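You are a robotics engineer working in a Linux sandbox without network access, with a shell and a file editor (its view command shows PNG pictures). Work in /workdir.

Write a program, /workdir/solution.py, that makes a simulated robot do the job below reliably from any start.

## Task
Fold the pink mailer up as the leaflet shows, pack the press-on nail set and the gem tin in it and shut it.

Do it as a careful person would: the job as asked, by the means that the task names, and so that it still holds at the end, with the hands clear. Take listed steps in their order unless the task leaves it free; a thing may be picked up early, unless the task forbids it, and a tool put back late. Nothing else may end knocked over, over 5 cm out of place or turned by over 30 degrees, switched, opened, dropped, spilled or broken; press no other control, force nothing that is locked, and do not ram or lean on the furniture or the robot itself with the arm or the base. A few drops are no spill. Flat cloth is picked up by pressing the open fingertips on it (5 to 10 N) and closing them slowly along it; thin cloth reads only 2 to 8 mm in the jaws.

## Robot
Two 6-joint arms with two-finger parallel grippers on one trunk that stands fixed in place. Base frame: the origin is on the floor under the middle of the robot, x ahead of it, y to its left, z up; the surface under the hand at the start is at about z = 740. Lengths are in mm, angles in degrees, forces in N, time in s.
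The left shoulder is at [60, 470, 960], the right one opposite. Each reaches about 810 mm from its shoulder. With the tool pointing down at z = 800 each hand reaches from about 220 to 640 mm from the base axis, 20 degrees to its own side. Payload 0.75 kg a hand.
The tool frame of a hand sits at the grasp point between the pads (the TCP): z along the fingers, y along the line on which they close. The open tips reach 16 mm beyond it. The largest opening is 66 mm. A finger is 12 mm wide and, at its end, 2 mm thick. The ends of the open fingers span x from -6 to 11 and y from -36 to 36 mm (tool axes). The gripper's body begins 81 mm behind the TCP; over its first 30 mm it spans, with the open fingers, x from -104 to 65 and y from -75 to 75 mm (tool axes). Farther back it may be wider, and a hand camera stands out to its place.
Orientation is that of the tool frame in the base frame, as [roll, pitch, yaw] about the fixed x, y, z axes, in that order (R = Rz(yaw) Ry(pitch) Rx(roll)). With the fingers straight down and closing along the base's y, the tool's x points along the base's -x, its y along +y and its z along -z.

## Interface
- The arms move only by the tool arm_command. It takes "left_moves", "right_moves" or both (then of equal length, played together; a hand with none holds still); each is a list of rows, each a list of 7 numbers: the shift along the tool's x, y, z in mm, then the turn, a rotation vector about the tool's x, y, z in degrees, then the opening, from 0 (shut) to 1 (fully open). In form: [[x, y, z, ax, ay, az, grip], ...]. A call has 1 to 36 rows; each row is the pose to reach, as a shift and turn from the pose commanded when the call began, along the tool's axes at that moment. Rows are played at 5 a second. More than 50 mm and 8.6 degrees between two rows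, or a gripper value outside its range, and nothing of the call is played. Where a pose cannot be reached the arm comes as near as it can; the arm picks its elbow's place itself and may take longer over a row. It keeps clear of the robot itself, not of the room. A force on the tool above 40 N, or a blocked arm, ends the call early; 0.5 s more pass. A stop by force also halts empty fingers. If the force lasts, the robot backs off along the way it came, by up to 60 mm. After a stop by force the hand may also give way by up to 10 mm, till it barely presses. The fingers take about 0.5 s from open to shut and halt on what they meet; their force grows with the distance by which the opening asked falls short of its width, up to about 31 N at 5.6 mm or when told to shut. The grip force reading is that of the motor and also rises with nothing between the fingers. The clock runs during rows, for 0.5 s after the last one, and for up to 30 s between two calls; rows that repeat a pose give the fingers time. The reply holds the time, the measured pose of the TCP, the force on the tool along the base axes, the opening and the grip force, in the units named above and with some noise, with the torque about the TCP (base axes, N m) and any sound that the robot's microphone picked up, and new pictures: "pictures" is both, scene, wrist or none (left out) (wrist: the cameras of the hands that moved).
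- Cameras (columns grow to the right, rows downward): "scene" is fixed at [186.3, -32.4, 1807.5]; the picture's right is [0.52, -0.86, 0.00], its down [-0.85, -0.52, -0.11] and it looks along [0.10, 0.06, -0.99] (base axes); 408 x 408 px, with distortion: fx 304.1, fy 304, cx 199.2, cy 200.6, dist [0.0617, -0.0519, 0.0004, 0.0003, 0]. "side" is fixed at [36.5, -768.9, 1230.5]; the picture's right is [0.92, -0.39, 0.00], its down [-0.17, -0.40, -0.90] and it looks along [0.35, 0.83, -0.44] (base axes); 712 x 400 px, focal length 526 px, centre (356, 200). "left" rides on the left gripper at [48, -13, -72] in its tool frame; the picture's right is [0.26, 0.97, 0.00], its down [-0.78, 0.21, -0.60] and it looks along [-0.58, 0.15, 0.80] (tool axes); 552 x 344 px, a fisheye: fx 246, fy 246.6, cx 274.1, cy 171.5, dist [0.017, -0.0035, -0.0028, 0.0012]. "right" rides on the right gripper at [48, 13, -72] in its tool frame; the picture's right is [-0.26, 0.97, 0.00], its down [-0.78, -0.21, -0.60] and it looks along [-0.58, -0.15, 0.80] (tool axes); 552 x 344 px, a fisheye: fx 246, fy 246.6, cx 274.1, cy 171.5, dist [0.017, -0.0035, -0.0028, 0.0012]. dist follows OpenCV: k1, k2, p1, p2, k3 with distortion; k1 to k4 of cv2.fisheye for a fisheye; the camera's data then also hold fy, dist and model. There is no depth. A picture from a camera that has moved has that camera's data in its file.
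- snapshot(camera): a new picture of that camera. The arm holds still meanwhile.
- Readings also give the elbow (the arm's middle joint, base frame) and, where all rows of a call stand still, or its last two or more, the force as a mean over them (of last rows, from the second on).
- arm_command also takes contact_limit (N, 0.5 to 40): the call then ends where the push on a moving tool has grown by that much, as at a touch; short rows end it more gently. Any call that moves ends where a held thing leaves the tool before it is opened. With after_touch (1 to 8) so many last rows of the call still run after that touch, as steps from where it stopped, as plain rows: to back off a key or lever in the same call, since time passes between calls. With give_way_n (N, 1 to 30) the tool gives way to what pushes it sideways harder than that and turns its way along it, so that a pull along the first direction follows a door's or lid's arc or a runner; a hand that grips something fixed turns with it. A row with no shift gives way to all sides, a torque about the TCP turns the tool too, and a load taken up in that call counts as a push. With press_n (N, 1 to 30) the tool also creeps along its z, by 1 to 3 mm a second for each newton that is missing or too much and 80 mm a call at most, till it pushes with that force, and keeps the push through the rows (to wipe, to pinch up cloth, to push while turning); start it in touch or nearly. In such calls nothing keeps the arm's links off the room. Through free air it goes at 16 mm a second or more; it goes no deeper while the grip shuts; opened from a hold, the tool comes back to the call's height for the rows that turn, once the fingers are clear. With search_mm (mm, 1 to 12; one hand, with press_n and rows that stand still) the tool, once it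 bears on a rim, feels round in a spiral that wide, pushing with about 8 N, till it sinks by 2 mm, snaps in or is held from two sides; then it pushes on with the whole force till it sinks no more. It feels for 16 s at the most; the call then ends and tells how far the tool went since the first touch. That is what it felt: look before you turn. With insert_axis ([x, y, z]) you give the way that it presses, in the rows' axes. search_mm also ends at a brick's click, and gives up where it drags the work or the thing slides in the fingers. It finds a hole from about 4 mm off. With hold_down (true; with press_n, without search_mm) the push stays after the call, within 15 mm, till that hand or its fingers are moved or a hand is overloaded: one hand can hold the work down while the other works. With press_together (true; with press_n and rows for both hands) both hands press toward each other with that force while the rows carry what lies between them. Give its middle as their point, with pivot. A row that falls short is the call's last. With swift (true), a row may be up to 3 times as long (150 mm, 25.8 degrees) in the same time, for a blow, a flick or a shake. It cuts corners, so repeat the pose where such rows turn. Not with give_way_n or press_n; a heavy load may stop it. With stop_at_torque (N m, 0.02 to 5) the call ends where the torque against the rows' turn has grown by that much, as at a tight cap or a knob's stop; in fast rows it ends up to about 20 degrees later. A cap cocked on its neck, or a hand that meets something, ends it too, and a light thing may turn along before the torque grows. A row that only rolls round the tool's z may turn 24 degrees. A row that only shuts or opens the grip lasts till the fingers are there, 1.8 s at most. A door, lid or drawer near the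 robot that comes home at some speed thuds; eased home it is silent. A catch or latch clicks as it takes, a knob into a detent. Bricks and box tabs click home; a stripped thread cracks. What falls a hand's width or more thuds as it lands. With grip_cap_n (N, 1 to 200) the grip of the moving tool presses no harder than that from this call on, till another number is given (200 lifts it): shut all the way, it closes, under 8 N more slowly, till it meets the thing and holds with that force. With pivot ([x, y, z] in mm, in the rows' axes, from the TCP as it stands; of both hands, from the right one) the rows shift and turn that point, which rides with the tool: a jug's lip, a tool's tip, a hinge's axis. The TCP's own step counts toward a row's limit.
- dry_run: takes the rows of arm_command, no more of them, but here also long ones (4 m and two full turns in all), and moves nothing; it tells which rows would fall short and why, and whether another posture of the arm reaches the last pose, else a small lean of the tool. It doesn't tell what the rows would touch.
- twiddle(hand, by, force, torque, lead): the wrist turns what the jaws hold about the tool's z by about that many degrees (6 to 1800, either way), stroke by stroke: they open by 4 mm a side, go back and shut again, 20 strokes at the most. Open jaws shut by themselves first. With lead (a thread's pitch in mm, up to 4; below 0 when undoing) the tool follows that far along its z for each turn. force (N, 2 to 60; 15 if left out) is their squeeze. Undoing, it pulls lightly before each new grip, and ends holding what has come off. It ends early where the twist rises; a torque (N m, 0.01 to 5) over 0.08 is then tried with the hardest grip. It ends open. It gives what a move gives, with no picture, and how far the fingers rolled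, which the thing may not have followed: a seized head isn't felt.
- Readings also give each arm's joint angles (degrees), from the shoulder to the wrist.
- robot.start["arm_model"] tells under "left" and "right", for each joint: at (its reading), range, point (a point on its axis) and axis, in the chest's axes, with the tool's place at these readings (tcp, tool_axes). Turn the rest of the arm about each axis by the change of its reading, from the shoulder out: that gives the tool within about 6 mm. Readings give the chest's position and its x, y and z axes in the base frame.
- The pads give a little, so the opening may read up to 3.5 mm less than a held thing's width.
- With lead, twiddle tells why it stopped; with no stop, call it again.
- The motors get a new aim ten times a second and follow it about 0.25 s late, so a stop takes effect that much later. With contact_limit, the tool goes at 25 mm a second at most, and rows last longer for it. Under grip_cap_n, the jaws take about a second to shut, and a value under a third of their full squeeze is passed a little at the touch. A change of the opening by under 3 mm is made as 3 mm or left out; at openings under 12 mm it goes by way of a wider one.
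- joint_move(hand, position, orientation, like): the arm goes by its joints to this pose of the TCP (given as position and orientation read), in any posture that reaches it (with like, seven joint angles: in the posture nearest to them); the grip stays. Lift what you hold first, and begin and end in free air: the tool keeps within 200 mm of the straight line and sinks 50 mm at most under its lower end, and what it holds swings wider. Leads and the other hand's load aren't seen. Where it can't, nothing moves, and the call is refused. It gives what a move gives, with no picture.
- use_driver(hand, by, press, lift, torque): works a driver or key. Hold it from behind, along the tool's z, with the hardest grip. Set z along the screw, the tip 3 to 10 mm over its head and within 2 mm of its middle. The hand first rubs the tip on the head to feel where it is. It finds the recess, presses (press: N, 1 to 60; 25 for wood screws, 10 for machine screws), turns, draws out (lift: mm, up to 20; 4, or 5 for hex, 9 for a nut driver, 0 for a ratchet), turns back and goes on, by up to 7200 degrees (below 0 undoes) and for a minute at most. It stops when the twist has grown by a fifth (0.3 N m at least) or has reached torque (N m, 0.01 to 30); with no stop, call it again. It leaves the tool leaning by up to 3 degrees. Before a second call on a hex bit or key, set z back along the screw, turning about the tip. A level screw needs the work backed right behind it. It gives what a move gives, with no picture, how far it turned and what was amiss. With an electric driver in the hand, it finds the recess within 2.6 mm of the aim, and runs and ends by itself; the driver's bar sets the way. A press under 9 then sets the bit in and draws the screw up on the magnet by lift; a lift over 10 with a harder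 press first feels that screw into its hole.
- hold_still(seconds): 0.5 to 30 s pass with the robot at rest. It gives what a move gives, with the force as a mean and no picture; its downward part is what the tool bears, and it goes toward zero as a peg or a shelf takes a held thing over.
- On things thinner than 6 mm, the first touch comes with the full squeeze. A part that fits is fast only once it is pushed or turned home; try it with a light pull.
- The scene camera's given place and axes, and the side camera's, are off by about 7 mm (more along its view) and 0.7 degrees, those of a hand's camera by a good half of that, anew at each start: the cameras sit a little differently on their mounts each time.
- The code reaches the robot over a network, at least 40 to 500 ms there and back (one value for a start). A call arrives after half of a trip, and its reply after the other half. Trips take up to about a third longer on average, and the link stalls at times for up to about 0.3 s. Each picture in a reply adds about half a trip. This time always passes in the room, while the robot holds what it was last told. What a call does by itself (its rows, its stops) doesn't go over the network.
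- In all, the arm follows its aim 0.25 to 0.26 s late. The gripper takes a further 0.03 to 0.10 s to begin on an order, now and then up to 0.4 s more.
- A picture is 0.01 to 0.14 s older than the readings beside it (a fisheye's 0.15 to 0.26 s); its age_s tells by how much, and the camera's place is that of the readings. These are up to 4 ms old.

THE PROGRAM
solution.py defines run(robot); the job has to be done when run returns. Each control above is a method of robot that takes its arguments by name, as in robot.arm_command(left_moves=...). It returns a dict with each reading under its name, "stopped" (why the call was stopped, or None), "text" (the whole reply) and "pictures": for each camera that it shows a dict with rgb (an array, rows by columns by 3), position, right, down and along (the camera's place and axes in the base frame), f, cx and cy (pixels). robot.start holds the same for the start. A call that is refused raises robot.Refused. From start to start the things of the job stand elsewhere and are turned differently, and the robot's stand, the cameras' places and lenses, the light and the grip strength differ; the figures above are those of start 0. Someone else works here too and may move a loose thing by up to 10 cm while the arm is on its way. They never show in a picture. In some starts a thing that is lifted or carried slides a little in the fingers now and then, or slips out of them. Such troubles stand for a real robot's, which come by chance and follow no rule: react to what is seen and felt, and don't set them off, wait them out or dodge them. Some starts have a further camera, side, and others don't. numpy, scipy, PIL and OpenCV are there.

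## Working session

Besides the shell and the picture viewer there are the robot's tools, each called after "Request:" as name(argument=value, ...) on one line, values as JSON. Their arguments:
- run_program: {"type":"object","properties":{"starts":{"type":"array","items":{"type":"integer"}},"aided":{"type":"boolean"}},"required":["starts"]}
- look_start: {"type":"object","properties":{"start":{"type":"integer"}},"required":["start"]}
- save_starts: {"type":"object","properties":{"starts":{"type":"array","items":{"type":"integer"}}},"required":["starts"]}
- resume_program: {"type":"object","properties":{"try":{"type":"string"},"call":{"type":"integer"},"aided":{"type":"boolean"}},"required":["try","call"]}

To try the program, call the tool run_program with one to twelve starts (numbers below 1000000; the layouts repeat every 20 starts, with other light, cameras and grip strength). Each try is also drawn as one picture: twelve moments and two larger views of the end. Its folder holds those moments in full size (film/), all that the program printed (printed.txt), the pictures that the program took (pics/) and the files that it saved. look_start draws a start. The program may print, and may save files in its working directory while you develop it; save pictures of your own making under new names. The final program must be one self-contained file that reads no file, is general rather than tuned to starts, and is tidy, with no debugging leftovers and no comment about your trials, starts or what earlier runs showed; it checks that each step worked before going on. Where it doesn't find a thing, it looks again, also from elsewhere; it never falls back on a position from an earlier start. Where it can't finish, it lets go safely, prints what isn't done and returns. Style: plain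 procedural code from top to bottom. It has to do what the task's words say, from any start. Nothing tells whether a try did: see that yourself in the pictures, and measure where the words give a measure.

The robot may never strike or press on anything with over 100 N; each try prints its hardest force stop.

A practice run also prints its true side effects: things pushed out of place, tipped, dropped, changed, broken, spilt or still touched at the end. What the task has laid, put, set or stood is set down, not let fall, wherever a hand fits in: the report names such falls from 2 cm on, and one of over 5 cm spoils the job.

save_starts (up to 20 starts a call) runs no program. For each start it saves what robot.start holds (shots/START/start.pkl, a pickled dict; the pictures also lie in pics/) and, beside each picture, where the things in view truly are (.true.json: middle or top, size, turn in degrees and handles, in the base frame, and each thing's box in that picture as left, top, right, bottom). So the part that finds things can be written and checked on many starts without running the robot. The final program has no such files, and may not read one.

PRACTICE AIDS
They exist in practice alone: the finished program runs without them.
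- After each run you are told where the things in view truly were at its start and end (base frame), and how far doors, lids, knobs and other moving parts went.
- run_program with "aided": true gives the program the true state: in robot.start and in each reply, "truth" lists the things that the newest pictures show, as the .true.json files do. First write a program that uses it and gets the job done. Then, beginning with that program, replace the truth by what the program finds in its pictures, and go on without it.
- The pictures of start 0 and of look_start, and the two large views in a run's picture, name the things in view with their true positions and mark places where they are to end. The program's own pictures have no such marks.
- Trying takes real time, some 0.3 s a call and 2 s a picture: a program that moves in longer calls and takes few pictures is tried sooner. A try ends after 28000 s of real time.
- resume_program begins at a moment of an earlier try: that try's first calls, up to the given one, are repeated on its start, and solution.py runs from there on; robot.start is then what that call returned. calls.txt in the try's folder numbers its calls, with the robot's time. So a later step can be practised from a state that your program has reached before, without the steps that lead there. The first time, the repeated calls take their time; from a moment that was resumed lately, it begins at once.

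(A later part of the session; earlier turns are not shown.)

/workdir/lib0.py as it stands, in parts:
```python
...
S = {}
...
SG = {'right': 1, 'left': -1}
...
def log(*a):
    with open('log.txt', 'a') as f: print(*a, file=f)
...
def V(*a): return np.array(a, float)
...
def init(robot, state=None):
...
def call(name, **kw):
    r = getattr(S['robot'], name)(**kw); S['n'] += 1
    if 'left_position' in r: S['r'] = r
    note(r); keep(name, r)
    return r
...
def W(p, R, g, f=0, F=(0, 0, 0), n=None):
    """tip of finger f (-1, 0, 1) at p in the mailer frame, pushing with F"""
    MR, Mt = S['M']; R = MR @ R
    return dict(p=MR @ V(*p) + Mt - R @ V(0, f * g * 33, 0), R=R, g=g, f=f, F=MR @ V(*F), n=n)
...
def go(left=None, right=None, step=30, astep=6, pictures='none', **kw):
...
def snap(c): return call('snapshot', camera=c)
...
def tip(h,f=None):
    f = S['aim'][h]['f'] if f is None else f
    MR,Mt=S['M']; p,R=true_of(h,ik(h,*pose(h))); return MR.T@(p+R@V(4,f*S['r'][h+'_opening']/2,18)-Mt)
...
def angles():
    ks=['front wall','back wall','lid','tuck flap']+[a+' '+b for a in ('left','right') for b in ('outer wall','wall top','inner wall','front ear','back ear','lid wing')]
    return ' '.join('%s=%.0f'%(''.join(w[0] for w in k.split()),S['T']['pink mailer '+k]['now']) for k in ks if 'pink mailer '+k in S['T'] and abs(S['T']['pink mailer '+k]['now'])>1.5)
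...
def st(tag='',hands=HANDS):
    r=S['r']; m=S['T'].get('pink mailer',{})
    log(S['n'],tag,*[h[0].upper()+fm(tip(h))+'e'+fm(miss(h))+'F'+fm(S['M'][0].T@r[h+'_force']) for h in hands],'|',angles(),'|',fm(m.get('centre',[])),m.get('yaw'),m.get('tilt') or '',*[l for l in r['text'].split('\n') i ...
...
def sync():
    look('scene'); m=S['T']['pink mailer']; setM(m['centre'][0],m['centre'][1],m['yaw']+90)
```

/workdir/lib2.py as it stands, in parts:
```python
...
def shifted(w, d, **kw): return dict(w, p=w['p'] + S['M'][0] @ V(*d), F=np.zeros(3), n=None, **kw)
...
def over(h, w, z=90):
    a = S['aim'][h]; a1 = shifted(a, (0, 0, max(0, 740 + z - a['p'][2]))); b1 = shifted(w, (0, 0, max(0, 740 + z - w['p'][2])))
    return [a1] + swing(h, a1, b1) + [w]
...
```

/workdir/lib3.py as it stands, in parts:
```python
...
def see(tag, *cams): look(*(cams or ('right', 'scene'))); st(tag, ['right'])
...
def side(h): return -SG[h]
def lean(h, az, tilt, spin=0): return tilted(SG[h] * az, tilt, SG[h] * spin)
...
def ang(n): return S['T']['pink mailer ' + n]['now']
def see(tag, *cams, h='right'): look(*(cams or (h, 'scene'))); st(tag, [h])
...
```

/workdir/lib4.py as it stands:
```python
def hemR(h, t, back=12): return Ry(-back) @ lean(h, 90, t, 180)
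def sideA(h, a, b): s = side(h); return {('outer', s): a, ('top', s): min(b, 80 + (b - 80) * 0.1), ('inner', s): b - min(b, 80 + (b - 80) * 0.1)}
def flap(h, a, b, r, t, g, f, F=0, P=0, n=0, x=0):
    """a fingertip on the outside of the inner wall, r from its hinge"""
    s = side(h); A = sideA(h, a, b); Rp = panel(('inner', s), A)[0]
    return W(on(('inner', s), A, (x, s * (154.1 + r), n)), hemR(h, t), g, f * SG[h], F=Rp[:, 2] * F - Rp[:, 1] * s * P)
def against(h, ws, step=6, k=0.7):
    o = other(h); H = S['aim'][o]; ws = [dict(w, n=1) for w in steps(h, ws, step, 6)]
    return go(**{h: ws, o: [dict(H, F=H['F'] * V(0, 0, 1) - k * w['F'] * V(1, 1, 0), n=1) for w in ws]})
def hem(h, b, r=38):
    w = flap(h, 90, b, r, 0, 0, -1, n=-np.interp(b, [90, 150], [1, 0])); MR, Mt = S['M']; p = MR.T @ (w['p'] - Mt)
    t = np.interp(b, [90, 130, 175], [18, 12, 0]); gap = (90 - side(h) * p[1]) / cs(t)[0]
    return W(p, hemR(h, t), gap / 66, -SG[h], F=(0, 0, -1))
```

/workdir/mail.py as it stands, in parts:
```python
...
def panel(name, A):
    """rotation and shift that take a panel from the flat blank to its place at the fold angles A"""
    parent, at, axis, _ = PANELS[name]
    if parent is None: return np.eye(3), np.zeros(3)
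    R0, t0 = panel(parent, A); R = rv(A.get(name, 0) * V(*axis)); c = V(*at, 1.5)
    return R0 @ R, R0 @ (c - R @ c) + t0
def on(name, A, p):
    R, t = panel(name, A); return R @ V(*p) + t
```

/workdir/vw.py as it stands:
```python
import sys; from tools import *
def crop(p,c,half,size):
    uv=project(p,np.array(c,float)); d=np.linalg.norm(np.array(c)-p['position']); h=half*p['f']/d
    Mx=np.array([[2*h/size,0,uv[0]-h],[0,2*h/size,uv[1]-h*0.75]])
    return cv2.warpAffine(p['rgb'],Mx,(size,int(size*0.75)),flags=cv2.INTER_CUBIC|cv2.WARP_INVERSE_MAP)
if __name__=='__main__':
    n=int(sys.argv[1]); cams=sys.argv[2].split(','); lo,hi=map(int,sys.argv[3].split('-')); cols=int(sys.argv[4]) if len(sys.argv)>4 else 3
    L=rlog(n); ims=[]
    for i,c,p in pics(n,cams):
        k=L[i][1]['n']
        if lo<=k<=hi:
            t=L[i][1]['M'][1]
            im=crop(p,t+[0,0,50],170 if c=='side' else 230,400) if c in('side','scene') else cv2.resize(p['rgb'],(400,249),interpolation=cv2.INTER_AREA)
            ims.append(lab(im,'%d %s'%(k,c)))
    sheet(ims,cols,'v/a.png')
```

```bash
cd /workdir && cat > e21.py <<'E'
def main(robot):
    init(robot,(20,121)); h='right'; sync()
    go(right=over(h, shifted(flap(h,0,0,72,15,1,1),(0,0,15)), 90), step=40, astep=8)
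    go(right=[dict(flap(h,0,0,72,15,1,1,n=1),F=V(0,0,-5)),dict(flap(h,0,0,60.5,15,1,1,n=1),F=V(0,0,-5))],step=6); see('edge')
    against(h,[flap(h,0,0,60.5,15,1,1,-3,7,1)]); see('push')
    against(h,[flap(h,0,b,60.5,15,1,1,0,7,1) for b in (2,5,10,15,20,25,30)],5); see('b30')
    against(h,[flap(h,0,b,60.5,15,1,1,0,7,1) for b in range(35,56,5)],5); see('b55',h,'side','scene')
    against(h,[flap(h,3,55,58,15,1,1,1,0),flap(h,15,45,42,15,1,1,1)]); see('slid',h,'side','scene')
    go(right=[flap(h,a,38,42,15,1,1,1) for a in range(20,91,10)]); see('a90',h,'side','scene')
    go(right=[flap(h,90,b,40,15,1,1,1.5) for b in range(45,86,10)]); see('b85',h,'side','scene')
    go(right=[dict(flap(h,90,88,40,15,0,1,1.5),n=4),dict(hem(h,90),n=5)]); see('swap',h,'side','scene')
    last=90
    for b in (120,150,170,180):
        go(right=[hem(h,c) for c in np.linspace(last,b,5)[1:]]); see('hem %d %.1f %.1f'%(b,S['r']['right_opening'],S['r']['right_finger_force']),h,'side','scene'); last=b
E
./mk e21.py
```

```text
(no output)
```

Request:
resume_program(try="020_start18", call=121, aided=true)

```text
start 18: the program ran to its end; ended at 266 s after 47 calls; force stops 0; side effects: order box left side is still touched; picture: runs/021_start18/film.png
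truly, at the start (base frame, mm): pink mailer middle [347.0, 48.0, 741.0], turned -82.0 degrees; press-on nail set middle [299.0, -318.0, 748.0], turned -120.0 degrees; pink mailer inside top [351.0, 49.0, 743.0], turned -82.0 degrees; gem tin middle [313.0, 308.0, 748.0], turned -62.0 degrees; pink mailer right inner wall middle [373.0, -133.0, 741.0], turned to -0.0 degrees (shut 90.0, open 0.0); pink mailer right wall top middle [369.0, -101.0, 741.0], turned to -0.0 degrees (shut 90.0, open 0.0); pink mailer right outer wall middle [364.0, -69.0, 741.0], turned to -0.0 degrees (shut 90.0, open 0.0); pink mailer right front ear middle [284.0, -70.0, 741.0], turned to -0.0 degrees (shut 90.0, open 0.0); pink mailer right back ear middle [441.0, -47.0, 741.0], turned to 0.0 degrees (shut 90.0, open 0.0); pink mailer left wall top middle [325.0, 197.0, 741.0], turned to -0.0 degrees (shut 90.0, open 0.0); pink mailer left inner wall middle [321.0, 229.0, 741.0], turned to -0.0 degrees (shut 90.0, open 0.0); pink mailer left outer wall middle [330.0, 165.0, 741.0], turned to -0.0 degrees (shut 90.0, open 0.0); pink mailer left back ear middle [410.0, 166.0, 741.0], turned to 0.0 degrees (shut 90.0, open 0.0); pink mailer right lid wing middle [520.0, -26.0, 741.0], turned to 0.0 degrees (shut 90.0, open 0.0); pink mailer left front ear middle [253.0, 143.0, 741.0], turned to -0.0 degrees (shut 90.0, open 0.0); pink mailer left lid wing middle [492.0, 169.0, 741.0], turned to 0.0 degrees (shut 90.0, open 0.0)
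truly, at the end (base frame, mm): pink mailer middle [370.0, 9.0, 742.0], turned -83.0 degrees; press-on nail set middle [299.0, -318.0, 748.0], turned -120.0 degrees; pink mailer inside top [374.0, 10.0, 743.0], turned -83.0 degrees; gem tin middle [313.0, 308.0, 748.0], turned -62.0 degrees; pink mailer left wall top middle [351.0, 159.0, 741.0], turned to 0.7 degrees (shut 90.0, open 0.0); pink mailer left outer wall middle [355.0, 126.0, 741.0], turned to -0.1 degrees (shut 90.0, open 0.0); pink mailer left inner wall middle [347.0, 191.0, 742.0], turned to -0.0 degrees (shut 90.0, open 0.0); pink mailer right front ear middle [329.0, -86.0, 777.0], turned to 78.1 degrees (shut 90.0, open 0.0); pink mailer right outer wall middle [384.0, -108.0, 742.0], turned to -0.0 degrees (shut 90.0, open 0.0); pink mailer right back ear middle [426.0, -74.0, 777.0], turned to 78.1 degrees (shut 90.0, open 0.0); pink mailer left back ear middle [421.0, 124.0, 766.0], turned to -1.2 degrees (shut 90.0, open 0.0); pink mailer right wall top middle [388.0, -141.0, 742.0], turned to 0.8 degrees (shut 90.0, open 0.0); pink mailer left front ear middle [288.0, 107.0, 763.0], turned to 0.1 degrees (shut 90.0, open 0.0); pink mailer right inner wall middle [392.0, -172.0, 742.0], turned to 0.2 degrees (shut 90.0, open 0.0); pink mailer front wall middle [300.0, 1.0, 764.0], turned to 50.5 degrees (shut 90.0, open 0.0); pink mailer back wall middle [435.0, 17.0, 768.0], turned to 61.7 degrees (shut 90.0, open 0.0)
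truly, parts that move: pink mailer right inner wall turns from 90 (shut) to 0 (open) degrees: -0 at the start, -0 to 0.2 on the way, 0.2 at the end; pink mailer right wall top turns from 90 (shut) to 0 (open) degrees: -0 at the start, -0 to 0.9 on the way, 0.8 at the end; pink mailer right outer wall turns from 90 (shut) to 0 (open) degrees: -0 at the start, -0 to -0 on the way, -0 at the end; pink mailer right front ear turns from 90 (shut) to 0 (open) degrees: -0 at the start, -0 to 144.7 on the way, 78.1 at the end; pink mailer right back ear turns from 90 (shut) to 0 (open) degrees: 0 at the start, -11 to 144 on the way, 78.1 at the end; pink mailer left wall top turns from 90 (shut) to 0 (open) degrees: -0 at the start, -0 to 0.7 on the way, 0.7 at the end; pink mailer left inner wall turns from 90 (shut) to 0 (open) degrees: -0 at the start, -0 to -0 on the way, -0 at the end; pink mailer left outer wall turns from 90 (shut) to 0 (open) degrees: -0 at the start, -0.1 to 2.3 on the way, -0.1 at the end
```

```bash
cd /workdir && cat runs/021*/log.txt | cut -c1-170; python vw.py 21 side,right 0-20 3
```

```text
WARN 123 right [  37.8   28.6  114.3   17.3   23.2 -170.4]
126 edge R(-3 -225 2)e(-2 -10 1)F(-14 -15 20) | fw=50 bw=62 rfe=78 rbe=78 rlw=10 | (370 9 742) -83.0 
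129 push R(-0 -214 2)e(-0 0 1)F(-5 -11 6) | fw=50 bw=62 rfe=78 rbe=78 rlw=10 | (370 9 742) -83.0 
132 b30 R(-5 -195 35)e(-6 11 0)F(0 -2 -5) | fw=50 bw=62 rfe=78 rbe=78 rlw=10 | (370 9 742) -83.0 
136 b55 R(-7 -182 53)e(-7 4 -4)F(0 -0 -5) | fw=50 bw=62 rfe=78 rbe=78 rlw=10 | (370 9 742) -83.0 
140 slid R(-0 -169 60)e(-1 2 2)F(-6 -6 2) | fw=50 bw=62 rfe=78 rbe=78 rlw=10 | (370 9 742) -83.0 
144 a90 R(-2 -58 99)e(-2 1 -1)F(-6 -8 0) | fw=50 bw=62 rfe=78 rbe=78 rlw=10 | (370 9 742) -83.0 
148 b85 R(1 -44 65)e(1 -2 -2)F(-6 -9 2) | fw=50 bw=62 rfe=78 rbe=78 rlw=10 | (370 9 742) -83.0 
152 swap R(-2 -46 60)e(-2 -2 -3)F(7 8 -4) | fw=50 bw=62 rfe=78 rbe=78 rlw=10 | (370 9 742) -83.0 
156 hem 120 42.6 0.1 R(-1 -50 42)e(-1 -2 -1)F(-7 -7 2) | fw=50 bw=62 rfe=78 rbe=78 rlw=10 | (370 9 742) -83.0 
160 hem 150 29.6 0.1 R(0 -63 27)e(-0 -2 -2)F(-6 -8 2) | fw=50 bw=62 rfe=78 rbe=78 rlw=10 | (370 9 742) -83.0 
164 hem 170 16.5 0.1 R(-0 -76 22)e(-0 -3 -1)F(-6 -7 3) | fw=50 bw=62 rfe=78 rbe=78 rlw=10 | (370 9 742) -83.0 
168 hem 180 10.4 0.0 R(-1 -81 22)e(-1 -2 -1)F(-2 -3 2) | fw=50 bw=62 rfe=78 rbe=78 rlw=10 | (370 9 742) -83.0 Traceback (most recent call last):
  File "/workdir/vw.py", line 15, in <module>
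    sheet(ims,cols,'v/a.png')
    ~~~~~^^^^^^^^^^^^^^^^^^^^
  File "/workdir/tools.py", line 53, in sheet
    h=max(i.shape[0] for i in ims); w=max(i.shape[1] for i in ims); rows=(len(ims)+cols-1)//cols
ValueError: max() iterable argument is empty
```

View /workdir/v/a.png

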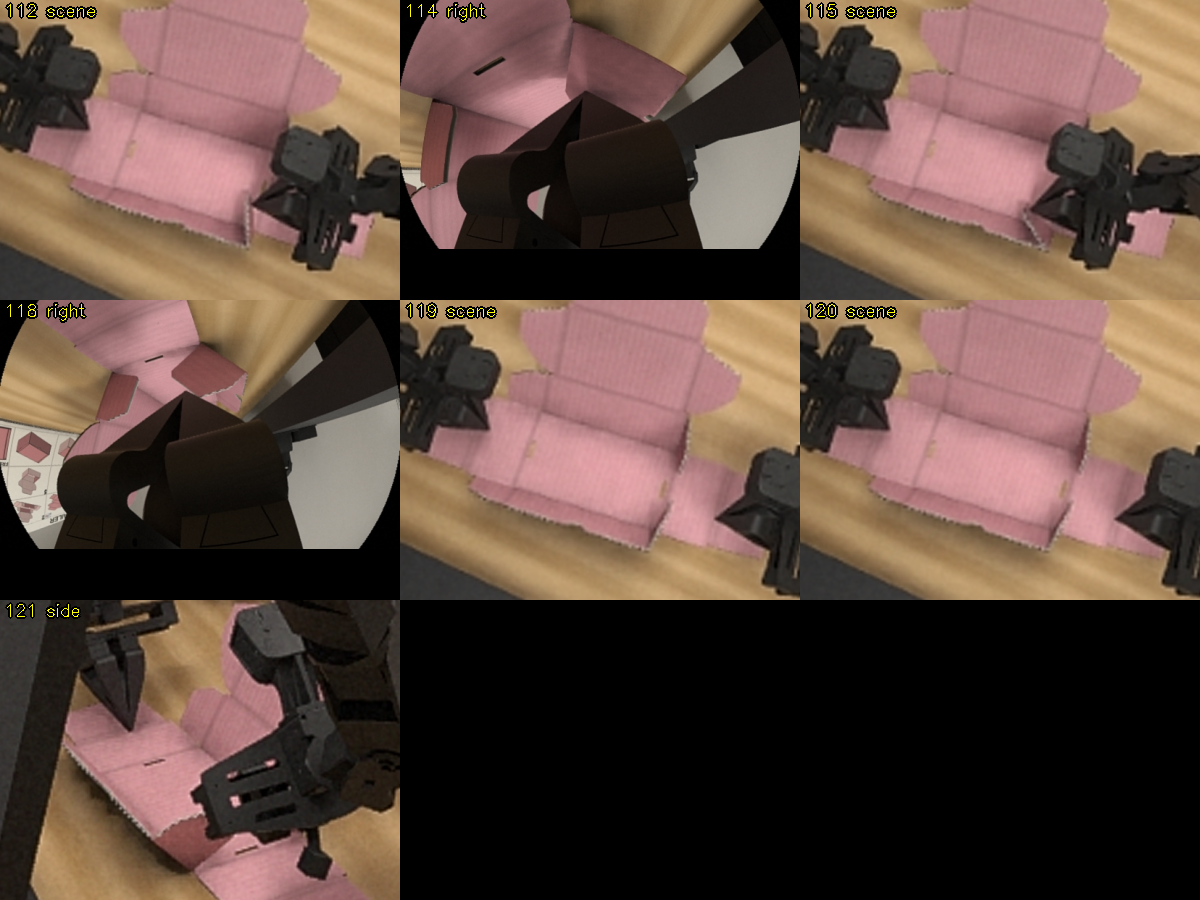

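```bash
cd /workdir && python vw.py 21 side,right 124-135 2
```

```text
(no output)
```

View /workdir/v/a.png

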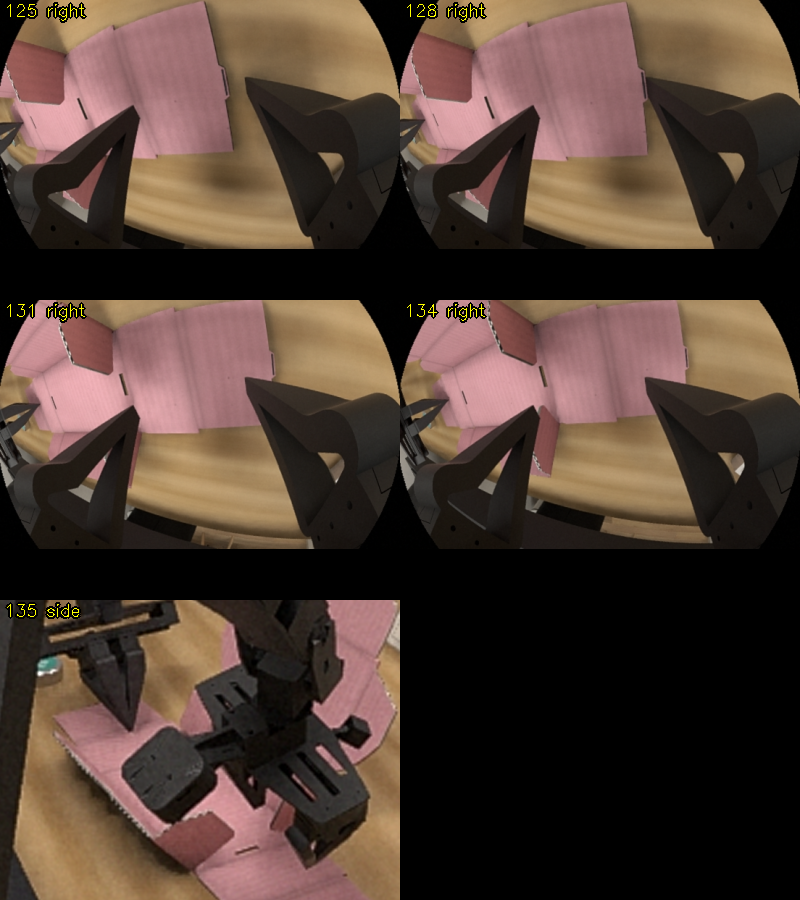

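```bash
cd /workdir && cat > e21.py <<'E'
def main(robot):
    init(robot,(20,121)); h='right'; sync(); x=20
    go(right=over(h, shifted(flap(h,0,0,66,15,1,1,x=x),(0,0,15)), 90), step=40, astep=8)
    go(right=[dict(flap(h,0,0,66,15,1,1,n=1,x=x),F=V(0,0,-3))],step=5); st('down',[h]); z0=tip(h)[2]
    against(h,[flap(h,0,0,66,15,1,1,0,0,z0,x),flap(h,0,0,58,15,1,1,0,0,z0,x),dict(flap(h,0,0,58,15,1,1,0,7,z0,x),n=4),dict(flap(h,0,0,58,15,1,1,0,7,z0,x),n=2)],3); see('push')
    against(h,[flap(h,0,b,58,15,1,1,0,7,z0,x) for b in (1,2,3,4,6,9,12,16,20,25,30)],5); see('b30')
    if ang('right inner wall')+ang('right wall top')+ang('right outer wall')<8: return
    against(h,[flap(h,0,b,58,15,1,1,0,7,1,x) for b in range(35,56,5)],5); see('b55',h,'side','scene')
    against(h,[flap(h,3,55,56,15,1,1,1,0,0,x),flap(h,15,45,42,15,1,1,1,x=10)]); see('slid',h,'side','scene')
    go(right=[flap(h,a,38,42,15,1,1,1) for a in range(20,91,10)]); see('a90',h,'side','scene')
    go(right=[flap(h,90,b,40,15,1,1,1.5) for b in range(45,86,10)]); see('b85',h,'side','scene')
    go(right=[dict(flap(h,90,88,40,15,0,1,1.5),n=4),dict(hem(h,90),n=5)]); see('swap',h,'side','scene')
    last=90
    for b in (120,150,170,180):
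        go(right=[hem(h,c) for c in np.linspace(last,b,5)[1:]]); see('hem %d %.1f %.1f'%(b,S['r']['right_opening'],S['r']['right_finger_force']),h,'side','scene'); last=b
E
./mk e21.py
```

```text
(no output)
```

Request:
resume_program(try="020_start18", call=121, aided=true)

```text
start 18: the program ran to its end; ended at 266 s after 45 calls; force stops 0; side effects: order box left side is still touched; picture: runs/022_start18/film.png
truly, at the start (base frame, mm): pink mailer middle [347.0, 48.0, 741.0], turned -82.0 degrees; press-on nail set middle [299.0, -318.0, 748.0], turned -120.0 degrees; pink mailer inside top [351.0, 49.0, 743.0], turned -82.0 degrees; gem tin middle [313.0, 308.0, 748.0], turned -62.0 degrees; pink mailer right inner wall middle [373.0, -133.0, 741.0], turned to -0.0 degrees (shut 90.0, open 0.0); pink mailer right wall top middle [369.0, -101.0, 741.0], turned to -0.0 degrees (shut 90.0, open 0.0); pink mailer right outer wall middle [364.0, -69.0, 741.0], turned to -0.0 degrees (shut 90.0, open 0.0); pink mailer right front ear middle [284.0, -70.0, 741.0], turned to -0.0 degrees (shut 90.0, open 0.0); pink mailer right back ear middle [441.0, -47.0, 741.0], turned to 0.0 degrees (shut 90.0, open 0.0); pink mailer left wall top middle [325.0, 197.0, 741.0], turned to -0.0 degrees (shut 90.0, open 0.0); pink mailer left inner wall middle [321.0, 229.0, 741.0], turned to -0.0 degrees (shut 90.0, open 0.0); pink mailer left outer wall middle [330.0, 165.0, 741.0], turned to -0.0 degrees (shut 90.0, open 0.0); pink mailer left back ear middle [410.0, 166.0, 741.0], turned to 0.0 degrees (shut 90.0, open 0.0); pink mailer right lid wing middle [520.0, -26.0, 741.0], turned to 0.0 degrees (shut 90.0, open 0.0); pink mailer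 left front ear middle [253.0, 143.0, 741.0], turned to -0.0 degrees (shut 90.0, open 0.0); pink mailer left lid wing middle [492.0, 169.0, 741.0], turned to 0.0 degrees (shut 90.0, open 0.0)
truly, at the end (base frame, mm): pink mailer middle [371.0, 9.0, 742.0], turned -83.0 degrees; press-on nail set middle [299.0, -318.0, 748.0], turned -120.0 degrees; pink mailer inside top [375.0, 10.0, 743.0], turned -83.0 degrees; gem tin middle [313.0, 308.0, 748.0], turned -62.0 degrees; pink mailer left wall top middle [351.0, 159.0, 741.0], turned to 0.7 degrees (shut 90.0, open 0.0); pink mailer left outer wall middle [356.0, 126.0, 741.0], turned to -0.1 degrees (shut 90.0, open 0.0); pink mailer left inner wall middle [347.0, 191.0, 742.0], turned to -0.0 degrees (shut 90.0, open 0.0); pink mailer right front ear middle [330.0, -86.0, 777.0], turned to 78.1 degrees (shut 90.0, open 0.0); pink mailer right outer wall middle [386.0, -108.0, 742.0], turned to 0.5 degrees (shut 90.0, open 0.0); pink mailer right back ear middle [427.0, -74.0, 777.0], turned to 78.1 degrees (shut 90.0, open 0.0); pink mailer left back ear middle [422.0, 124.0, 766.0], turned to -1.2 degrees (shut 90.0, open 0.0); pink mailer right wall top middle [390.0, -140.0, 742.0], turned to -0.5 degrees (shut 90.0, open 0.0); pink mailer left front ear middle [288.0, 107.0, 763.0], turned to 0.1 degrees (shut 90.0, open 0.0); pink mailer right inner wall middle [394.0, -172.0, 742.0], turned to -0.4 degrees (shut 90.0, open 0.0); pink mailer front wall middle [301.0, 0.0, 764.0], turned to 50.5 degrees (shut 90.0, open 0.0); pink mailer back wall middle [436.0, 18.0, 768.0], turned to 61.7 degrees (shut 90.0, open 0.0)
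truly, parts that move: pink mailer right inner wall turns from 90 (shut) to 0 (open) degrees: -0 at the start, -0.4 to 11.7 on the way, -0.4 at the end; pink mailer right wall top turns from 90 (shut) to 0 (open) degrees: -0 at the start, -0.5 to 11.8 on the way, -0.5 at the end; pink mailer right outer wall turns from 90 (shut) to 0 (open) degrees: -0 at the start, -0 to 3.5 on the way, 0.5 at the end; pink mailer right front ear turns from 90 (shut) to 0 (open) degrees: -0 at the start, -0 to 78.2 on the way, 78.1 at the end; pink mailer right back ear turns from 90 (shut) to 0 (open) degrees: 0 at the start, 0 to 78.1 on the way, 78.1 at the end; pink mailer left wall top turns from 90 (shut) to 0 (open) degrees: -0 at the start, -0 to 0.7 on the way, 0.7 at the end; pink mailer left inner wall turns from 90 (shut) to 0 (open) degrees: -0 at the start, -0 to -0 on the way, -0 at the end; pink mailer left outer wall turns from 90 (shut) to 0 (open) degrees: -0 at the start, -0.1 to -0 on the way, -0.1 at the end
```

```bash
cd /workdir && cat runs/022*/log.txt | cut -c1-170
```

```text
124 down R(17 -221 2)e(-3 -1 1)F(-5 -5 11) | fw=50 bw=62 rfe=78 rbe=78 rlw=10 | (370 9 742) -83.0 
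127 push R(21 -211 3)e(1 1 1)F(-6 -10 4) | fw=50 bw=62 rfe=78 rbe=78 rlw=10 | (370 9 742) -83.0 
130 b30 R(22 -205 33)e(2 -2 -1)F(3 -6 -4) | fw=50 bw=62 row=4 rwt=12 riw=12 rfe=78 rbe=78 rlw=10 | (371 9 742) -83.0 
134 b55 R(12 -179 51)e(-8 6 -4)F(0 -1 -5) | fw=50 bw=62 rfe=78 rbe=78 rlw=10 | (371 9 742) -83.0 
138 slid R(11 -169 61)e(1 2 3)F(8 4 -4) | fw=50 bw=62 rfe=78 rbe=78 rlw=10 | (371 9 742) -83.0 
142 a90 R(-2 -58 100)e(-2 1 -0)F(-8 -9 -0) | fw=50 bw=62 rfe=78 rbe=78 rlw=10 | (371 9 742) -83.0 
146 b85 R(1 -43 65)e(1 -2 -2)F(-6 -9 2) | fw=50 bw=62 rfe=78 rbe=78 rlw=10 | (371 9 742) -83.0 
150 swap R(-1 -46 60)e(-1 -2 -3)F(7 8 -4) | fw=50 bw=62 rfe=78 rbe=78 rlw=10 | (371 9 742) -83.0 
154 hem 120 42.6 0.1 R(-1 -50 42)e(-1 -2 -2)F(-7 -6 2) | fw=50 bw=62 rfe=78 rbe=78 rlw=10 | (371 9 742) -83.0 
158 hem 150 29.6 0.1 R(-1 -63 27)e(-1 -2 -1)F(-6 -7 3) | fw=50 bw=62 rfe=78 rbe=78 rlw=10 | (371 9 742) -83.0 
162 hem 170 16.5 0.0 R(-0 -76 23)e(-0 -2 -0)F(-6 -9 2) | fw=50 bw=62 rfe=78 rbe=78 rlw=10 | (371 9 742) -83.0 
166 hem 180 10.4 0.0 R(-0 -82 22)e(-0 -3 -1)F(-2 -3 2) | fw=50 bw=62 rfe=78 rbe=78 rlw=10 | (371 9 742) -83.0 
```

```bash
cd /workdir && cat >> lib4.py <<'E'
def flap(h, a, b, r, t, g, f, F=0, P=0, n=0, x=0, back=12):
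    """a fingertip on the outside of the inner wall, r from its hinge"""
    s = side(h); A = sideA(h, a, b); Rp = panel(('inner', s), A)[0]
    return W(on(('inner', s), A, (x, s * (154.1 + r), n)), hemR(h, t, back), g, f * SG[h], F=Rp[:, 2] * F - Rp[:, 1] * s * P)
def lift_side(h, x=20, P=5.5, top=42):
    def e(a, r=58, P=0, n=1): return flap(h, a, 0, r, 15, 1, 1, 0, P, n, x, 0)
    go(**{h: over(h, shifted(e(0, 66), (0, 0, 15)), 90)}, step=40, astep=8)
    go(**{h: [dict(e(0, 66), F=V(0, 0, -3))]}, step=5); st('down', [h]); z0 = tip(h)[2] - 0.5
    against(h, [e(0, 66, 0, z0), e(0, 58, 0, z0), dict(e(0, 58, P, z0), n=4), dict(e(0, 58, P, z0), n=2)] + [e(a, 57, P, z0) for a in (0.7, 1.5, 3, 6, *range(10, top + 1, 4))], 10); st('lifted', [h])
    against(h, [e(top, 57), e(top - 8, 75)], 10); see('left', h=h)
E
cat > e21.py <<'E'
def main(robot):
    init(robot,(20,121)); h='right'; sync()
    lift_side(h)
    if ang('right inner wall')+ang('right wall top')+ang('right outer wall')<8: return
    go(right=[flap(h,20,0,85,25,1,1,back=0),flap(h,3,0,75,30,1,1,back=0),flap(h,4,0,45,30,1,1,back=0)]); see('under',h,'side','scene')
    go(right=[flap(h,a,0,42,30,1,1,1,back=a/8) for a in range(10,51,8)]); see('a50',h,'side','scene')
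    go(right=[flap(h,a,0,42,30-(a-50)/4,1,1,1,back=a/8) for a in range(58,91,8)]); see('a90',h,'side','scene')
    go(right=[flap(h,90,b,42,18,1,1,1.5) for b in range(10,46,7)]); see('b45',h,'side','scene')
    go(right=[flap(h,90,b,40,15,1,1,1.5) for b in range(55,86,10)]); see('b85',h,'side','scene')
    go(right=[dict(flap(h,90,88,40,15,0,1,1.5),n=4),dict(hem(h,90),n=5)]); see('swap',h,'side','scene')
    last=90
    for b in (120,150,170,180):
        go(right=[hem(h,c) for c in np.linspace(last,b,5)[1:]]); see('hem %d %.1f %.1f'%(b,S['r']['right_opening'],S['r']['right_finger_force']),h,'side','scene'); last=b
E
./mk e21.py
```

```text
(no output)
```

Request:
resume_program(try="020_start18", call=121, aided=true)

```text
start 18: the program ran to its end; ended at 229 s after 7 calls; force stops 0; side effects: order box left side is still touched; picture: runs/023_start18/film.png
truly, at the start (base frame, mm): pink mailer middle [347.0, 48.0, 741.0], turned -82.0 degrees; press-on nail set middle [299.0, -318.0, 748.0], turned -120.0 degrees; pink mailer inside top [351.0, 49.0, 743.0], turned -82.0 degrees; gem tin middle [313.0, 308.0, 748.0], turned -62.0 degrees; pink mailer right inner wall middle [373.0, -133.0, 741.0], turned to -0.0 degrees (shut 90.0, open 0.0); pink mailer right wall top middle [369.0, -101.0, 741.0], turned to -0.0 degrees (shut 90.0, open 0.0); pink mailer right outer wall middle [364.0, -69.0, 741.0], turned to -0.0 degrees (shut 90.0, open 0.0); pink mailer right front ear middle [284.0, -70.0, 741.0], turned to -0.0 degrees (shut 90.0, open 0.0); pink mailer right back ear middle [441.0, -47.0, 741.0], turned to 0.0 degrees (shut 90.0, open 0.0); pink mailer left wall top middle [325.0, 197.0, 741.0], turned to -0.0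 degrees (shut 90.0, open 0.0); pink mailer left inner wall middle [321.0, 229.0, 741.0], turned to -0.0 degrees (shut 90.0, open 0.0); pink mailer left outer wall middle [330.0, 165.0, 741.0], turned to -0.0 degrees (shut 90.0, open 0.0); pink mailer left back ear middle [410.0, 166.0, 741.0], turned to 0.0 degrees (shut 90.0, open 0.0); pink mailer right lid wing middle [520.0, -26.0, 741.0], turned to 0.0 degrees (shut 90.0, open 0.0); pink mailer left front ear middle [253.0, 143.0, 741.0], turned to -0.0 degrees (shut 90.0, open 0.0); pink mailer left lid wing middle [492.0, 169.0, 741.0], turned to 0.0 degrees (shut 90.0, open 0.0)
truly, at the end (base frame, mm): pink mailer middle [370.0, 9.0, 742.0], turned -83.0 degrees; press-on nail set middle [299.0, -318.0, 748.0], turned -120.0 degrees; pink mailer inside top [374.0, 10.0, 743.0], turned -83.0 degrees; gem tin middle [313.0, 308.0, 748.0], turned -62.0 degrees; pink mailer left wall top middle [351.0, 159.0, 741.0], turned to 0.7 degrees (shut 90.0, open 0.0); pink mailer left outer wall middle [355.0, 126.0, 741.0], turned to -0.1 degrees (shut 90.0, open 0.0); pink mailer left inner wall middle [347.0, 191.0, 742.0], turned to -0.0 degrees (shut 90.0, open 0.0); pink mailer left back ear middle [421.0, 124.0, 766.0], turned to -1.2 degrees (shut 90.0, open 0.0); pink mailer left front ear middle [288.0, 107.0, 763.0], turned to 0.1 degrees (shut 90.0, open 0.0); pink mailer right inner wall middle [393.0, -172.0, 742.0], turned to 0.0 degrees (shut 90.0, open 0.0); pink mailer right wall top middle [389.0, -140.0, 742.0], turned to -0.1 degrees (shut 90.0, open 0.0); pink mailer right back ear middle [426.0, -74.0, 777.0], turned to 78.0 degrees (shut 90.0, open 0.0); pink mailer right lid wing middle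 [481.0, -76.0, 840.0], turned to 9.9 degrees (shut 90.0, open 0.0); pink mailer right outer wall middle [385.0, -108.0, 742.0], turned to 0.1 degrees (shut 90.0, open 0.0); pink mailer right front ear middle [329.0, -86.0, 777.0], turned to 78.1 degrees (shut 90.0, open 0.0); pink mailer left lid wing middle [459.0, 120.0, 838.0], turned to 0.0 degrees (shut 90.0, open 0.0)
truly, parts that move: pink mailer right inner wall turns from 90 (shut) to 0 (open) degrees: -0 at the start, -0 to -0 on the way, 0 at the end; pink mailer right wall top turns from 90 (shut) to 0 (open) degrees: -0 at the start, -0.1 to 0.8 on the way, -0.1 at the end; pink mailer right outer wall turns from 90 (shut) to 0 (open) degrees: -0 at the start, -0 to 0.1 on the way, 0.1 at the end; pink mailer right front ear turns from 90 (shut) to 0 (open) degrees: -0 at the start, -0 to 78.2 on the way, 78.1 at the end; pink mailer right back ear turns from 90 (shut) to 0 (open) degrees: 0 at the start, 0 to 78.1 on the way, 78 at the end; pink mailer left wall top turns from 90 (shut) to 0 (open) degrees: -0 at the start, -0 to 0.7 on the way, 0.7 at the end; pink mailer left inner wall turns from 90 (shut) to 0 (open) degrees: -0 at the start, -0 to -0 on the way, -0 at the end; pink mailer left outer wall turns from 90 (shut) to 0 (open) degrees: -0 at the start, -0.1 to -0 on the way, -0.1 at the end
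```

```bash
cd /workdir && cat runs/023*/log.txt | cut -c1-170
```

```text
WARN 123 right [  34.2   35.9   98.8   18.3   43.1 -170.2]
124 down R(15 -222 1)e(-5 -2 -1)F(-3 -3 10) | fw=50 bw=62 rfe=78 rbe=78 rlw=10 | (370 9 742) -83.0 
WARN 124 right [  34.2   36.    98.8   18.3   43.  -170.3]
125 lifted R(13 -172 78)e(-7 8 -4)F(-0 -1 -6) | fw=50 bw=62 rfe=78 rbe=78 rlw=10 | (370 9 742) -83.0 
128 left R(19 -205 79)e(-1 1 -0)F(9 6 -3) | fw=50 bw=62 rfe=78 rbe=78 rlw=10 | (370 9 742) -83.0 
```

```bash
cd /workdir && cat > e22.py <<'E'
def main(robot):
    init(robot,(20,121)); h='right'; sync()
    for t,P,x,sp in ((15,5.5,20,180),(15,8,-20,180),(25,5.5,20,180),(5,5.5,20,180),(15,5.5,20,0),(25,5.5,-20,0),(5,5.5,20,0),(35,6,20,0),(15,4,20,0),(-10,6,20,0)):
        def e(z, out=0, P=0): return W((x,-212-out+z*z/250,z), lean(h,90,t,sp), 1, 1 if sp else -1, F=(0,P,0))
        go(**{h: over(h, e(15,7), 30)}, step=40, astep=8)
        go(**{h: [e(-1,7)]}, step=4); z0 = tip(h)[2]; f0=S['r']['right_force'][2]
        against(h, [dict(e(z0-0.5,0,P),n=5),dict(e(z0+4.5,0,P),n=12)]); a=tip(h)
        against(h, [dict(e(22,0,P),n=5)]); snap('right'); b=tip(h); a1=angles()
        call('hold_still',seconds=3); snap('right'); a2=angles()
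        log(t,P,x,sp,'z0 %.1f %.0f'%(z0,f0),a,b,a1[26:],'|',a2[26:],S['T']['pink mailer']['centre'],S['n'])
        against(h,[e(22),e(22,12)])
E
./mk e22.py
```

```text
(no output)
```

Request:
resume_program(try="020_start18", call=121, aided=true)

```text
start 18: the program ran to its end; ended at 418 s after 83 calls; force stops 0; side effects: order box left side is still touched; picture: runs/024_start18/film.png
truly, at the start (base frame, mm): pink mailer middle [347.0, 48.0, 741.0], turned -82.0 degrees; press-on nail set middle [299.0, -318.0, 748.0], turned -120.0 degrees; pink mailer inside top [351.0, 49.0, 743.0], turned -82.0 degrees; gem tin middle [313.0, 308.0, 748.0], turned -62.0 degrees; pink mailer right inner wall middle [373.0, -133.0, 741.0], turned to -0.0 degrees (shut 90.0, open 0.0); pink mailer right wall top middle [369.0, -101.0, 741.0], turned to -0.0 degrees (shut 90.0, open 0.0); pink mailer right outer wall middle [364.0, -69.0, 741.0], turned to -0.0 degrees (shut 90.0, open 0.0); pink mailer right front ear middle [284.0, -70.0, 741.0], turned to -0.0 degrees (shut 90.0, open 0.0); pink mailer right back ear middle [441.0, -47.0, 741.0], turned to 0.0 degrees (shut 90.0, open 0.0); pink mailer left wall top middle [325.0, 197.0, 741.0], turned to -0.0 degrees (shut 90.0, open 0.0); pink mailer left inner wall middle [321.0, 229.0, 741.0], turned to -0.0 degrees (shut 90.0, open 0.0); pink mailer left outer wall middle [330.0, 165.0, 741.0], turned to -0.0 degrees (shut 90.0, open 0.0); pink mailer left back ear middle [410.0, 166.0, 741.0], turned to 0.0 degrees (shut 90.0, open 0.0); pink mailer right lid wing middle [520.0, -26.0, 741.0], turned to 0.0 degrees (shut 90.0, open 0.0); pink mailer left front ear middle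 [253.0, 143.0, 741.0], turned to -0.0 degrees (shut 90.0, open 0.0); pink mailer left lid wing middle [492.0, 169.0, 741.0], turned to 0.0 degrees (shut 90.0, open 0.0)
truly, at the end (base frame, mm): pink mailer middle [373.0, 9.0, 742.0], turned -82.0 degrees; press-on nail set middle [299.0, -318.0, 748.0], turned -120.0 degrees; pink mailer inside top [376.0, 10.0, 743.0], turned -82.0 degrees; gem tin middle [313.0, 308.0, 748.0], turned -62.0 degrees; pink mailer left wall top middle [352.0, 158.0, 741.0], turned to 0.7 degrees (shut 90.0, open 0.0); pink mailer right inner wall middle [397.0, -172.0, 742.0], turned to 0.9 degrees (shut 90.0, open 0.0); pink mailer left outer wall middle [357.0, 126.0, 741.0], turned to -0.1 degrees (shut 90.0, open 0.0); pink mailer left inner wall middle [348.0, 190.0, 742.0], turned to -0.0 degrees (shut 90.0, open 0.0); pink mailer right wall top middle [393.0, -141.0, 742.0], turned to 0.2 degrees (shut 90.0, open 0.0); pink mailer left back ear middle [423.0, 124.0, 766.0], turned to -1.1 degrees (shut 90.0, open 0.0); pink mailer right outer wall middle [388.0, -108.0, 742.0], turned to 0.0 degrees (shut 90.0, open 0.0); pink mailer left front ear middle [289.0, 106.0, 763.0], turned to 0.0 degrees (shut 90.0, open 0.0); pink mailer right back ear middle [430.0, -74.0, 777.0], turned to 78.1 degrees (shut 90.0, open 0.0); pink mailer right front ear middle [333.0, -87.0, 777.0], turned to 78.0 degrees (shut 90.0, open 0.0); pink mailer left lid wing middle [461.0, 120.0, 838.0], turned to 0.0 degrees (shut 90.0, open 0.0); pink mailer right lid wing middle [484.0, -75.0, 840.0], turned to 10.6 degrees (shut 90.0, open 0.0)
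truly, parts that move: pink mailer right inner wall turns from 90 (shut) to 0 (open) degrees: -0 at the start, -0.2 to 11.7 on the way, 0.9 at the end; pink mailer right wall top turns from 90 (shut) to 0 (open) degrees: -0 at the start, -0.3 to 10.9 on the way, 0.2 at the end; pink mailer right outer wall turns from 90 (shut) to 0 (open) degrees: -0 at the start, -0.1 to 8.9 on the way, 0 at the end; pink mailer right front ear turns from 90 (shut) to 0 (open) degrees: -0 at the start, -0 to 78.2 on the way, 78 at the end; pink mailer right back ear turns from 90 (shut) to 0 (open) degrees: 0 at the start, 0 to 80.5 on the way, 78.1 at the end; pink mailer left wall top turns from 90 (shut) to 0 (open) degrees: -0 at the start, -0 to 0.7 on the way, 0.7 at the end; pink mailer left inner wall turns from 90 (shut) to 0 (open) degrees: -0 at the start, -0 to -0 on the way, -0 at the end; pink mailer left outer wall turns from 90 (shut) to 0 (open) degrees: -0 at the start, -0.1 to 0.2 on the way, -0.1 at the end
```

```bash
cd /workdir && cat runs/024*/log.txt | cut -c1-190
```

```text
WARN 123 right [  34.4   36.2   98.6   18.4   42.9 -170.2]
15 5.5 20 180 z0 0.5 5 [  20.8 -211.6    3.7] [  21.1 -209.1   23.3] w=6 rfe=78 rbe=78 rlw=10 | w=7 rfe=78 rbe=78 rlw=10 [370.0, 9.0, 742.0] 129
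WARN 131 right [  36.9   31.4  107.9   20.2   38.2 -170.1]
WARN 132 right [  37.1   31.8  107.8   20.3   37.8 -170.2]
15 8 -20 180 z0 1.0 6 [ -22.8 -211.3    3. ] [ -22.1 -208.3   21.8] rfe=78 rbe=78 rlw=10 | rfe=78 rbe=78 rlw=10 [370.0, 9.0, 742.0] 137
WARN 138 right [ 29.9  32.9 102.7  34.6  43.2 172.8]
WARN 140 right [ 29.9  33.5 102.7  35.1  42.7 172.2]
WARN 141 right [ 30.   35.3 102.6  36.3  41.4 170.7]
WARN 142 right [ 30.7  34.2 102.1  35.1  42.4 172.9]
25 5.5 20 180 z0 1.2 3 [  19.8 -211.2    3.4] [  14.8 -196.8   24.2] rlw=10 | rlw=10 [371.0, 9.0, 742.0] 146
WARN 146 right [ 30.9  32.5 101.9  33.8  43.8 174.8]
WARN 147 right [ 29.4  31.9 103.1  34.2  43.9 172.9]
5 5.5 20 180 z0 1.3 4 [  20.7 -211.8    3.6] [  20.9 -209.8   21.9] w=6 rfe=78 rbe=78 rlw=10 | w=7 rfe=78 rbe=78 rlw=10 [371.0, 9.0, 742.0] 155
15 5.5 20 0 z0 0.3 6 [  19.1 -211.8    1.5] [  19.2 -209.8   21.1] w=6 rfe=78 rbe=78 rlw=10 | w=6 rfe=78 rbe=78 rlw=10 [372.0, 9.0, 742.0] 163
25 5.5 -20 0 z0 1.4 7 [ -21.6 -211.8    4.5] [ -21.5 -204.6   23.8] w=6 rfe=78 rbe=78 rlw=10 | w=6 rfe=78 rbe=78 rlw=10 [372.0, 9.0, 742.0] 171
5 5.5 20 0 z0 0.0 3 [  20.5 -211.7    1.9] [  21.8 -209.6   21.3] w=6 rfe=78 rbe=78 rlw=10 | w=7 rfe=78 rbe=78 rlw=10 [372.0, 9.0, 742.0] 179
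35 6 20 0 z0 1.4 9 [  19.8 -211.3    4.4] [  10.3 -194.5   24.6] rlw=10 | rlw=10 [372.0, 9.0, 742.0] 187
15 4 20 0 z0 1.4 3 [  20.2 -211.8    3.8] [  16.4 -199.8   22.2] rlw=10 | rlw=10 [372.0, 9.0, 742.0] 195
-10 6 20 0 z0 13.3 16 [  18.5 -193.7   19.9] [  18.5 -193.4   24.3] rlw=11 | rlw=11 [373.0, 9.0, 742.0] 203
```

```bash
cd /workdir && cat >> lib4.py <<'E'
def lift_side(h, x=20, P=6.3, top=42):
    s = side(h)
    def e(z, out=0, P=0):
        c = np.sqrt(123 ** 2 - z * z); return W((x, s * (89 + out + c), z), lean(h, 90, 8, 180), 1, SG[h], F=V(0, -s * c, -z * 0.6) / 123 * P)
    go(**{h: over(h, e(15, 7), 90)}, step=40, astep=8)
    go(**{h: [e(-1, 7)]}, step=4); z0 = tip(h)[2]
    against(h, [dict(e(z0 - 0.5, 0, P), n=5), dict(e(z0 + 4.5, 0, P), n=12), dict(e(22, 0, P), n=5)] + [e(z, 0, P) for z in range(30, 81, 10)], 7); see('lifted', h, h=h)
    against(h, [e(80), e(70, 18)], 10); see('left', h=h)
E
./mk e21.py
```

```text
(no output)
```

Request:
resume_program(try="020_start18", call=121, aided=true)

```text
start 18: the program ran to its end; ended at 269 s after 48 calls; force stops 0; side effects: order box left side is still touched; picture: runs/025_start18/film.png
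truly, at the start (base frame, mm): pink mailer middle [347.0, 48.0, 741.0], turned -82.0 degrees; press-on nail set middle [299.0, -318.0, 748.0], turned -120.0 degrees; pink mailer inside top [351.0, 49.0, 743.0], turned -82.0 degrees; gem tin middle [313.0, 308.0, 748.0], turned -62.0 degrees; pink mailer right inner wall middle [373.0, -133.0, 741.0], turned to -0.0 degrees (shut 90.0, open 0.0); pink mailer right wall top middle [369.0, -101.0, 741.0], turned to -0.0 degrees (shut 90.0, open 0.0); pink mailer right outer wall middle [364.0, -69.0, 741.0], turned to -0.0 degrees (shut 90.0, open 0.0); pink mailer right front ear middle [284.0, -70.0, 741.0], turned to -0.0 degrees (shut 90.0, open 0.0); pink mailer right back ear middle [441.0, -47.0, 741.0], turned to 0.0 degrees (shut 90.0, open 0.0); pink mailer left wall top middle [325.0, 197.0, 741.0], turned to -0.0 degrees (shut 90.0, open 0.0); pink mailer left inner wall middle [321.0, 229.0, 741.0], turned to -0.0 degrees (shut 90.0, open 0.0); pink mailer left outer wall middle [330.0, 165.0, 741.0], turned to -0.0 degrees (shut 90.0, open 0.0); pink mailer left back ear middle [410.0, 166.0, 741.0], turned to 0.0 degrees (shut 90.0, open 0.0); pink mailer right lid wing middle [520.0, -26.0, 741.0], turned to 0.0 degrees (shut 90.0, open 0.0); pink mailer left front ear middle [253.0, 143.0, 741.0], turned to -0.0 degrees (shut 90.0, open 0.0); pink mailer left lid wing middle [492.0, 169.0, 741.0], turned to 0.0 degrees (shut 90.0, open 0.0)
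truly, at the end (base frame, mm): pink mailer middle [370.0, 9.0, 742.0], turned -83.0 degrees; press-on nail set middle [299.0, -318.0, 748.0], turned -120.0 degrees; pink mailer inside top [374.0, 10.0, 743.0], turned -83.0 degrees; gem tin middle [313.0, 308.0, 748.0], turned -62.0 degrees; pink mailer left wall top middle [351.0, 159.0, 741.0], turned to 0.8 degrees (shut 90.0, open 0.0); pink mailer left outer wall middle [356.0, 126.0, 741.0], turned to -0.1 degrees (shut 90.0, open 0.0); pink mailer left inner wall middle [347.0, 190.0, 742.0], turned to -0.0 degrees (shut 90.0, open 0.0); pink mailer right front ear middle [330.0, -86.0, 777.0], turned to 78.1 degrees (shut 90.0, open 0.0); pink mailer right outer wall middle [385.0, -108.0, 745.0], turned to 7.5 degrees (shut 90.0, open 0.0); pink mailer right back ear middle [427.0, -74.0, 777.0], turned to 78.0 degrees (shut 90.0, open 0.0); pink mailer right wall top middle [389.0, -140.0, 750.0], turned to 3.4 degrees (shut 90.0, open 0.0); pink mailer left back ear middle [422.0, 124.0, 766.0], turned to -1.2 degrees (shut 90.0, open 0.0); pink mailer left front ear middle [288.0, 107.0, 763.0], turned to 0.1 degrees (shut 90.0, open 0.0); pink mailer right inner wall middle [393.0, -171.0, 756.0], turned to 0.3 degrees (shut 90.0, open 0.0); pink mailer front wall middle [301.0, 0.0, 764.0], turned to 50.5 degrees (shut 90.0, open 0.0); pink mailer back wall middle [435.0, 17.0, 768.0], turned to 61.6 degrees (shut 90.0, open 0.0)
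truly, parts that move: pink mailer right inner wall turns from 90 (shut) to 0 (open) degrees: -0 at the start, -0 to 13 on the way, 0.3 at the end; pink mailer right wall top turns from 90 (shut) to 0 (open) degrees: -0 at the start, -0 to 16.6 on the way, 3.4 at the end; pink mailer right outer wall turns from 90 (shut) to 0 (open) degrees: -0 at the start, -0 to 27.5 on the way, 7.5 at the end; pink mailer right front ear turns from 90 (shut) to 0 (open) degrees: -0 at the start, -0 to 78.2 on the way, 78.1 at the end; pink mailer right back ear turns from 90 (shut) to 0 (open) degrees: 0 at the start, 0 to 78.1 on the way, 78 at the end; pink mailer left wall top turns from 90 (shut) to 0 (open) degrees: -0 at the start, -0 to 0.8 on the way, 0.8 at the end; pink mailer left inner wall turns from 90 (shut) to 0 (open) degrees: -0 at the start, -0 to -0 on the way, -0 at the end; pink mailer left outer wall turns from 90 (shut) to 0 (open) degrees: -0 at the start, -0.1 to -0 on the way, -0.1 at the end
```

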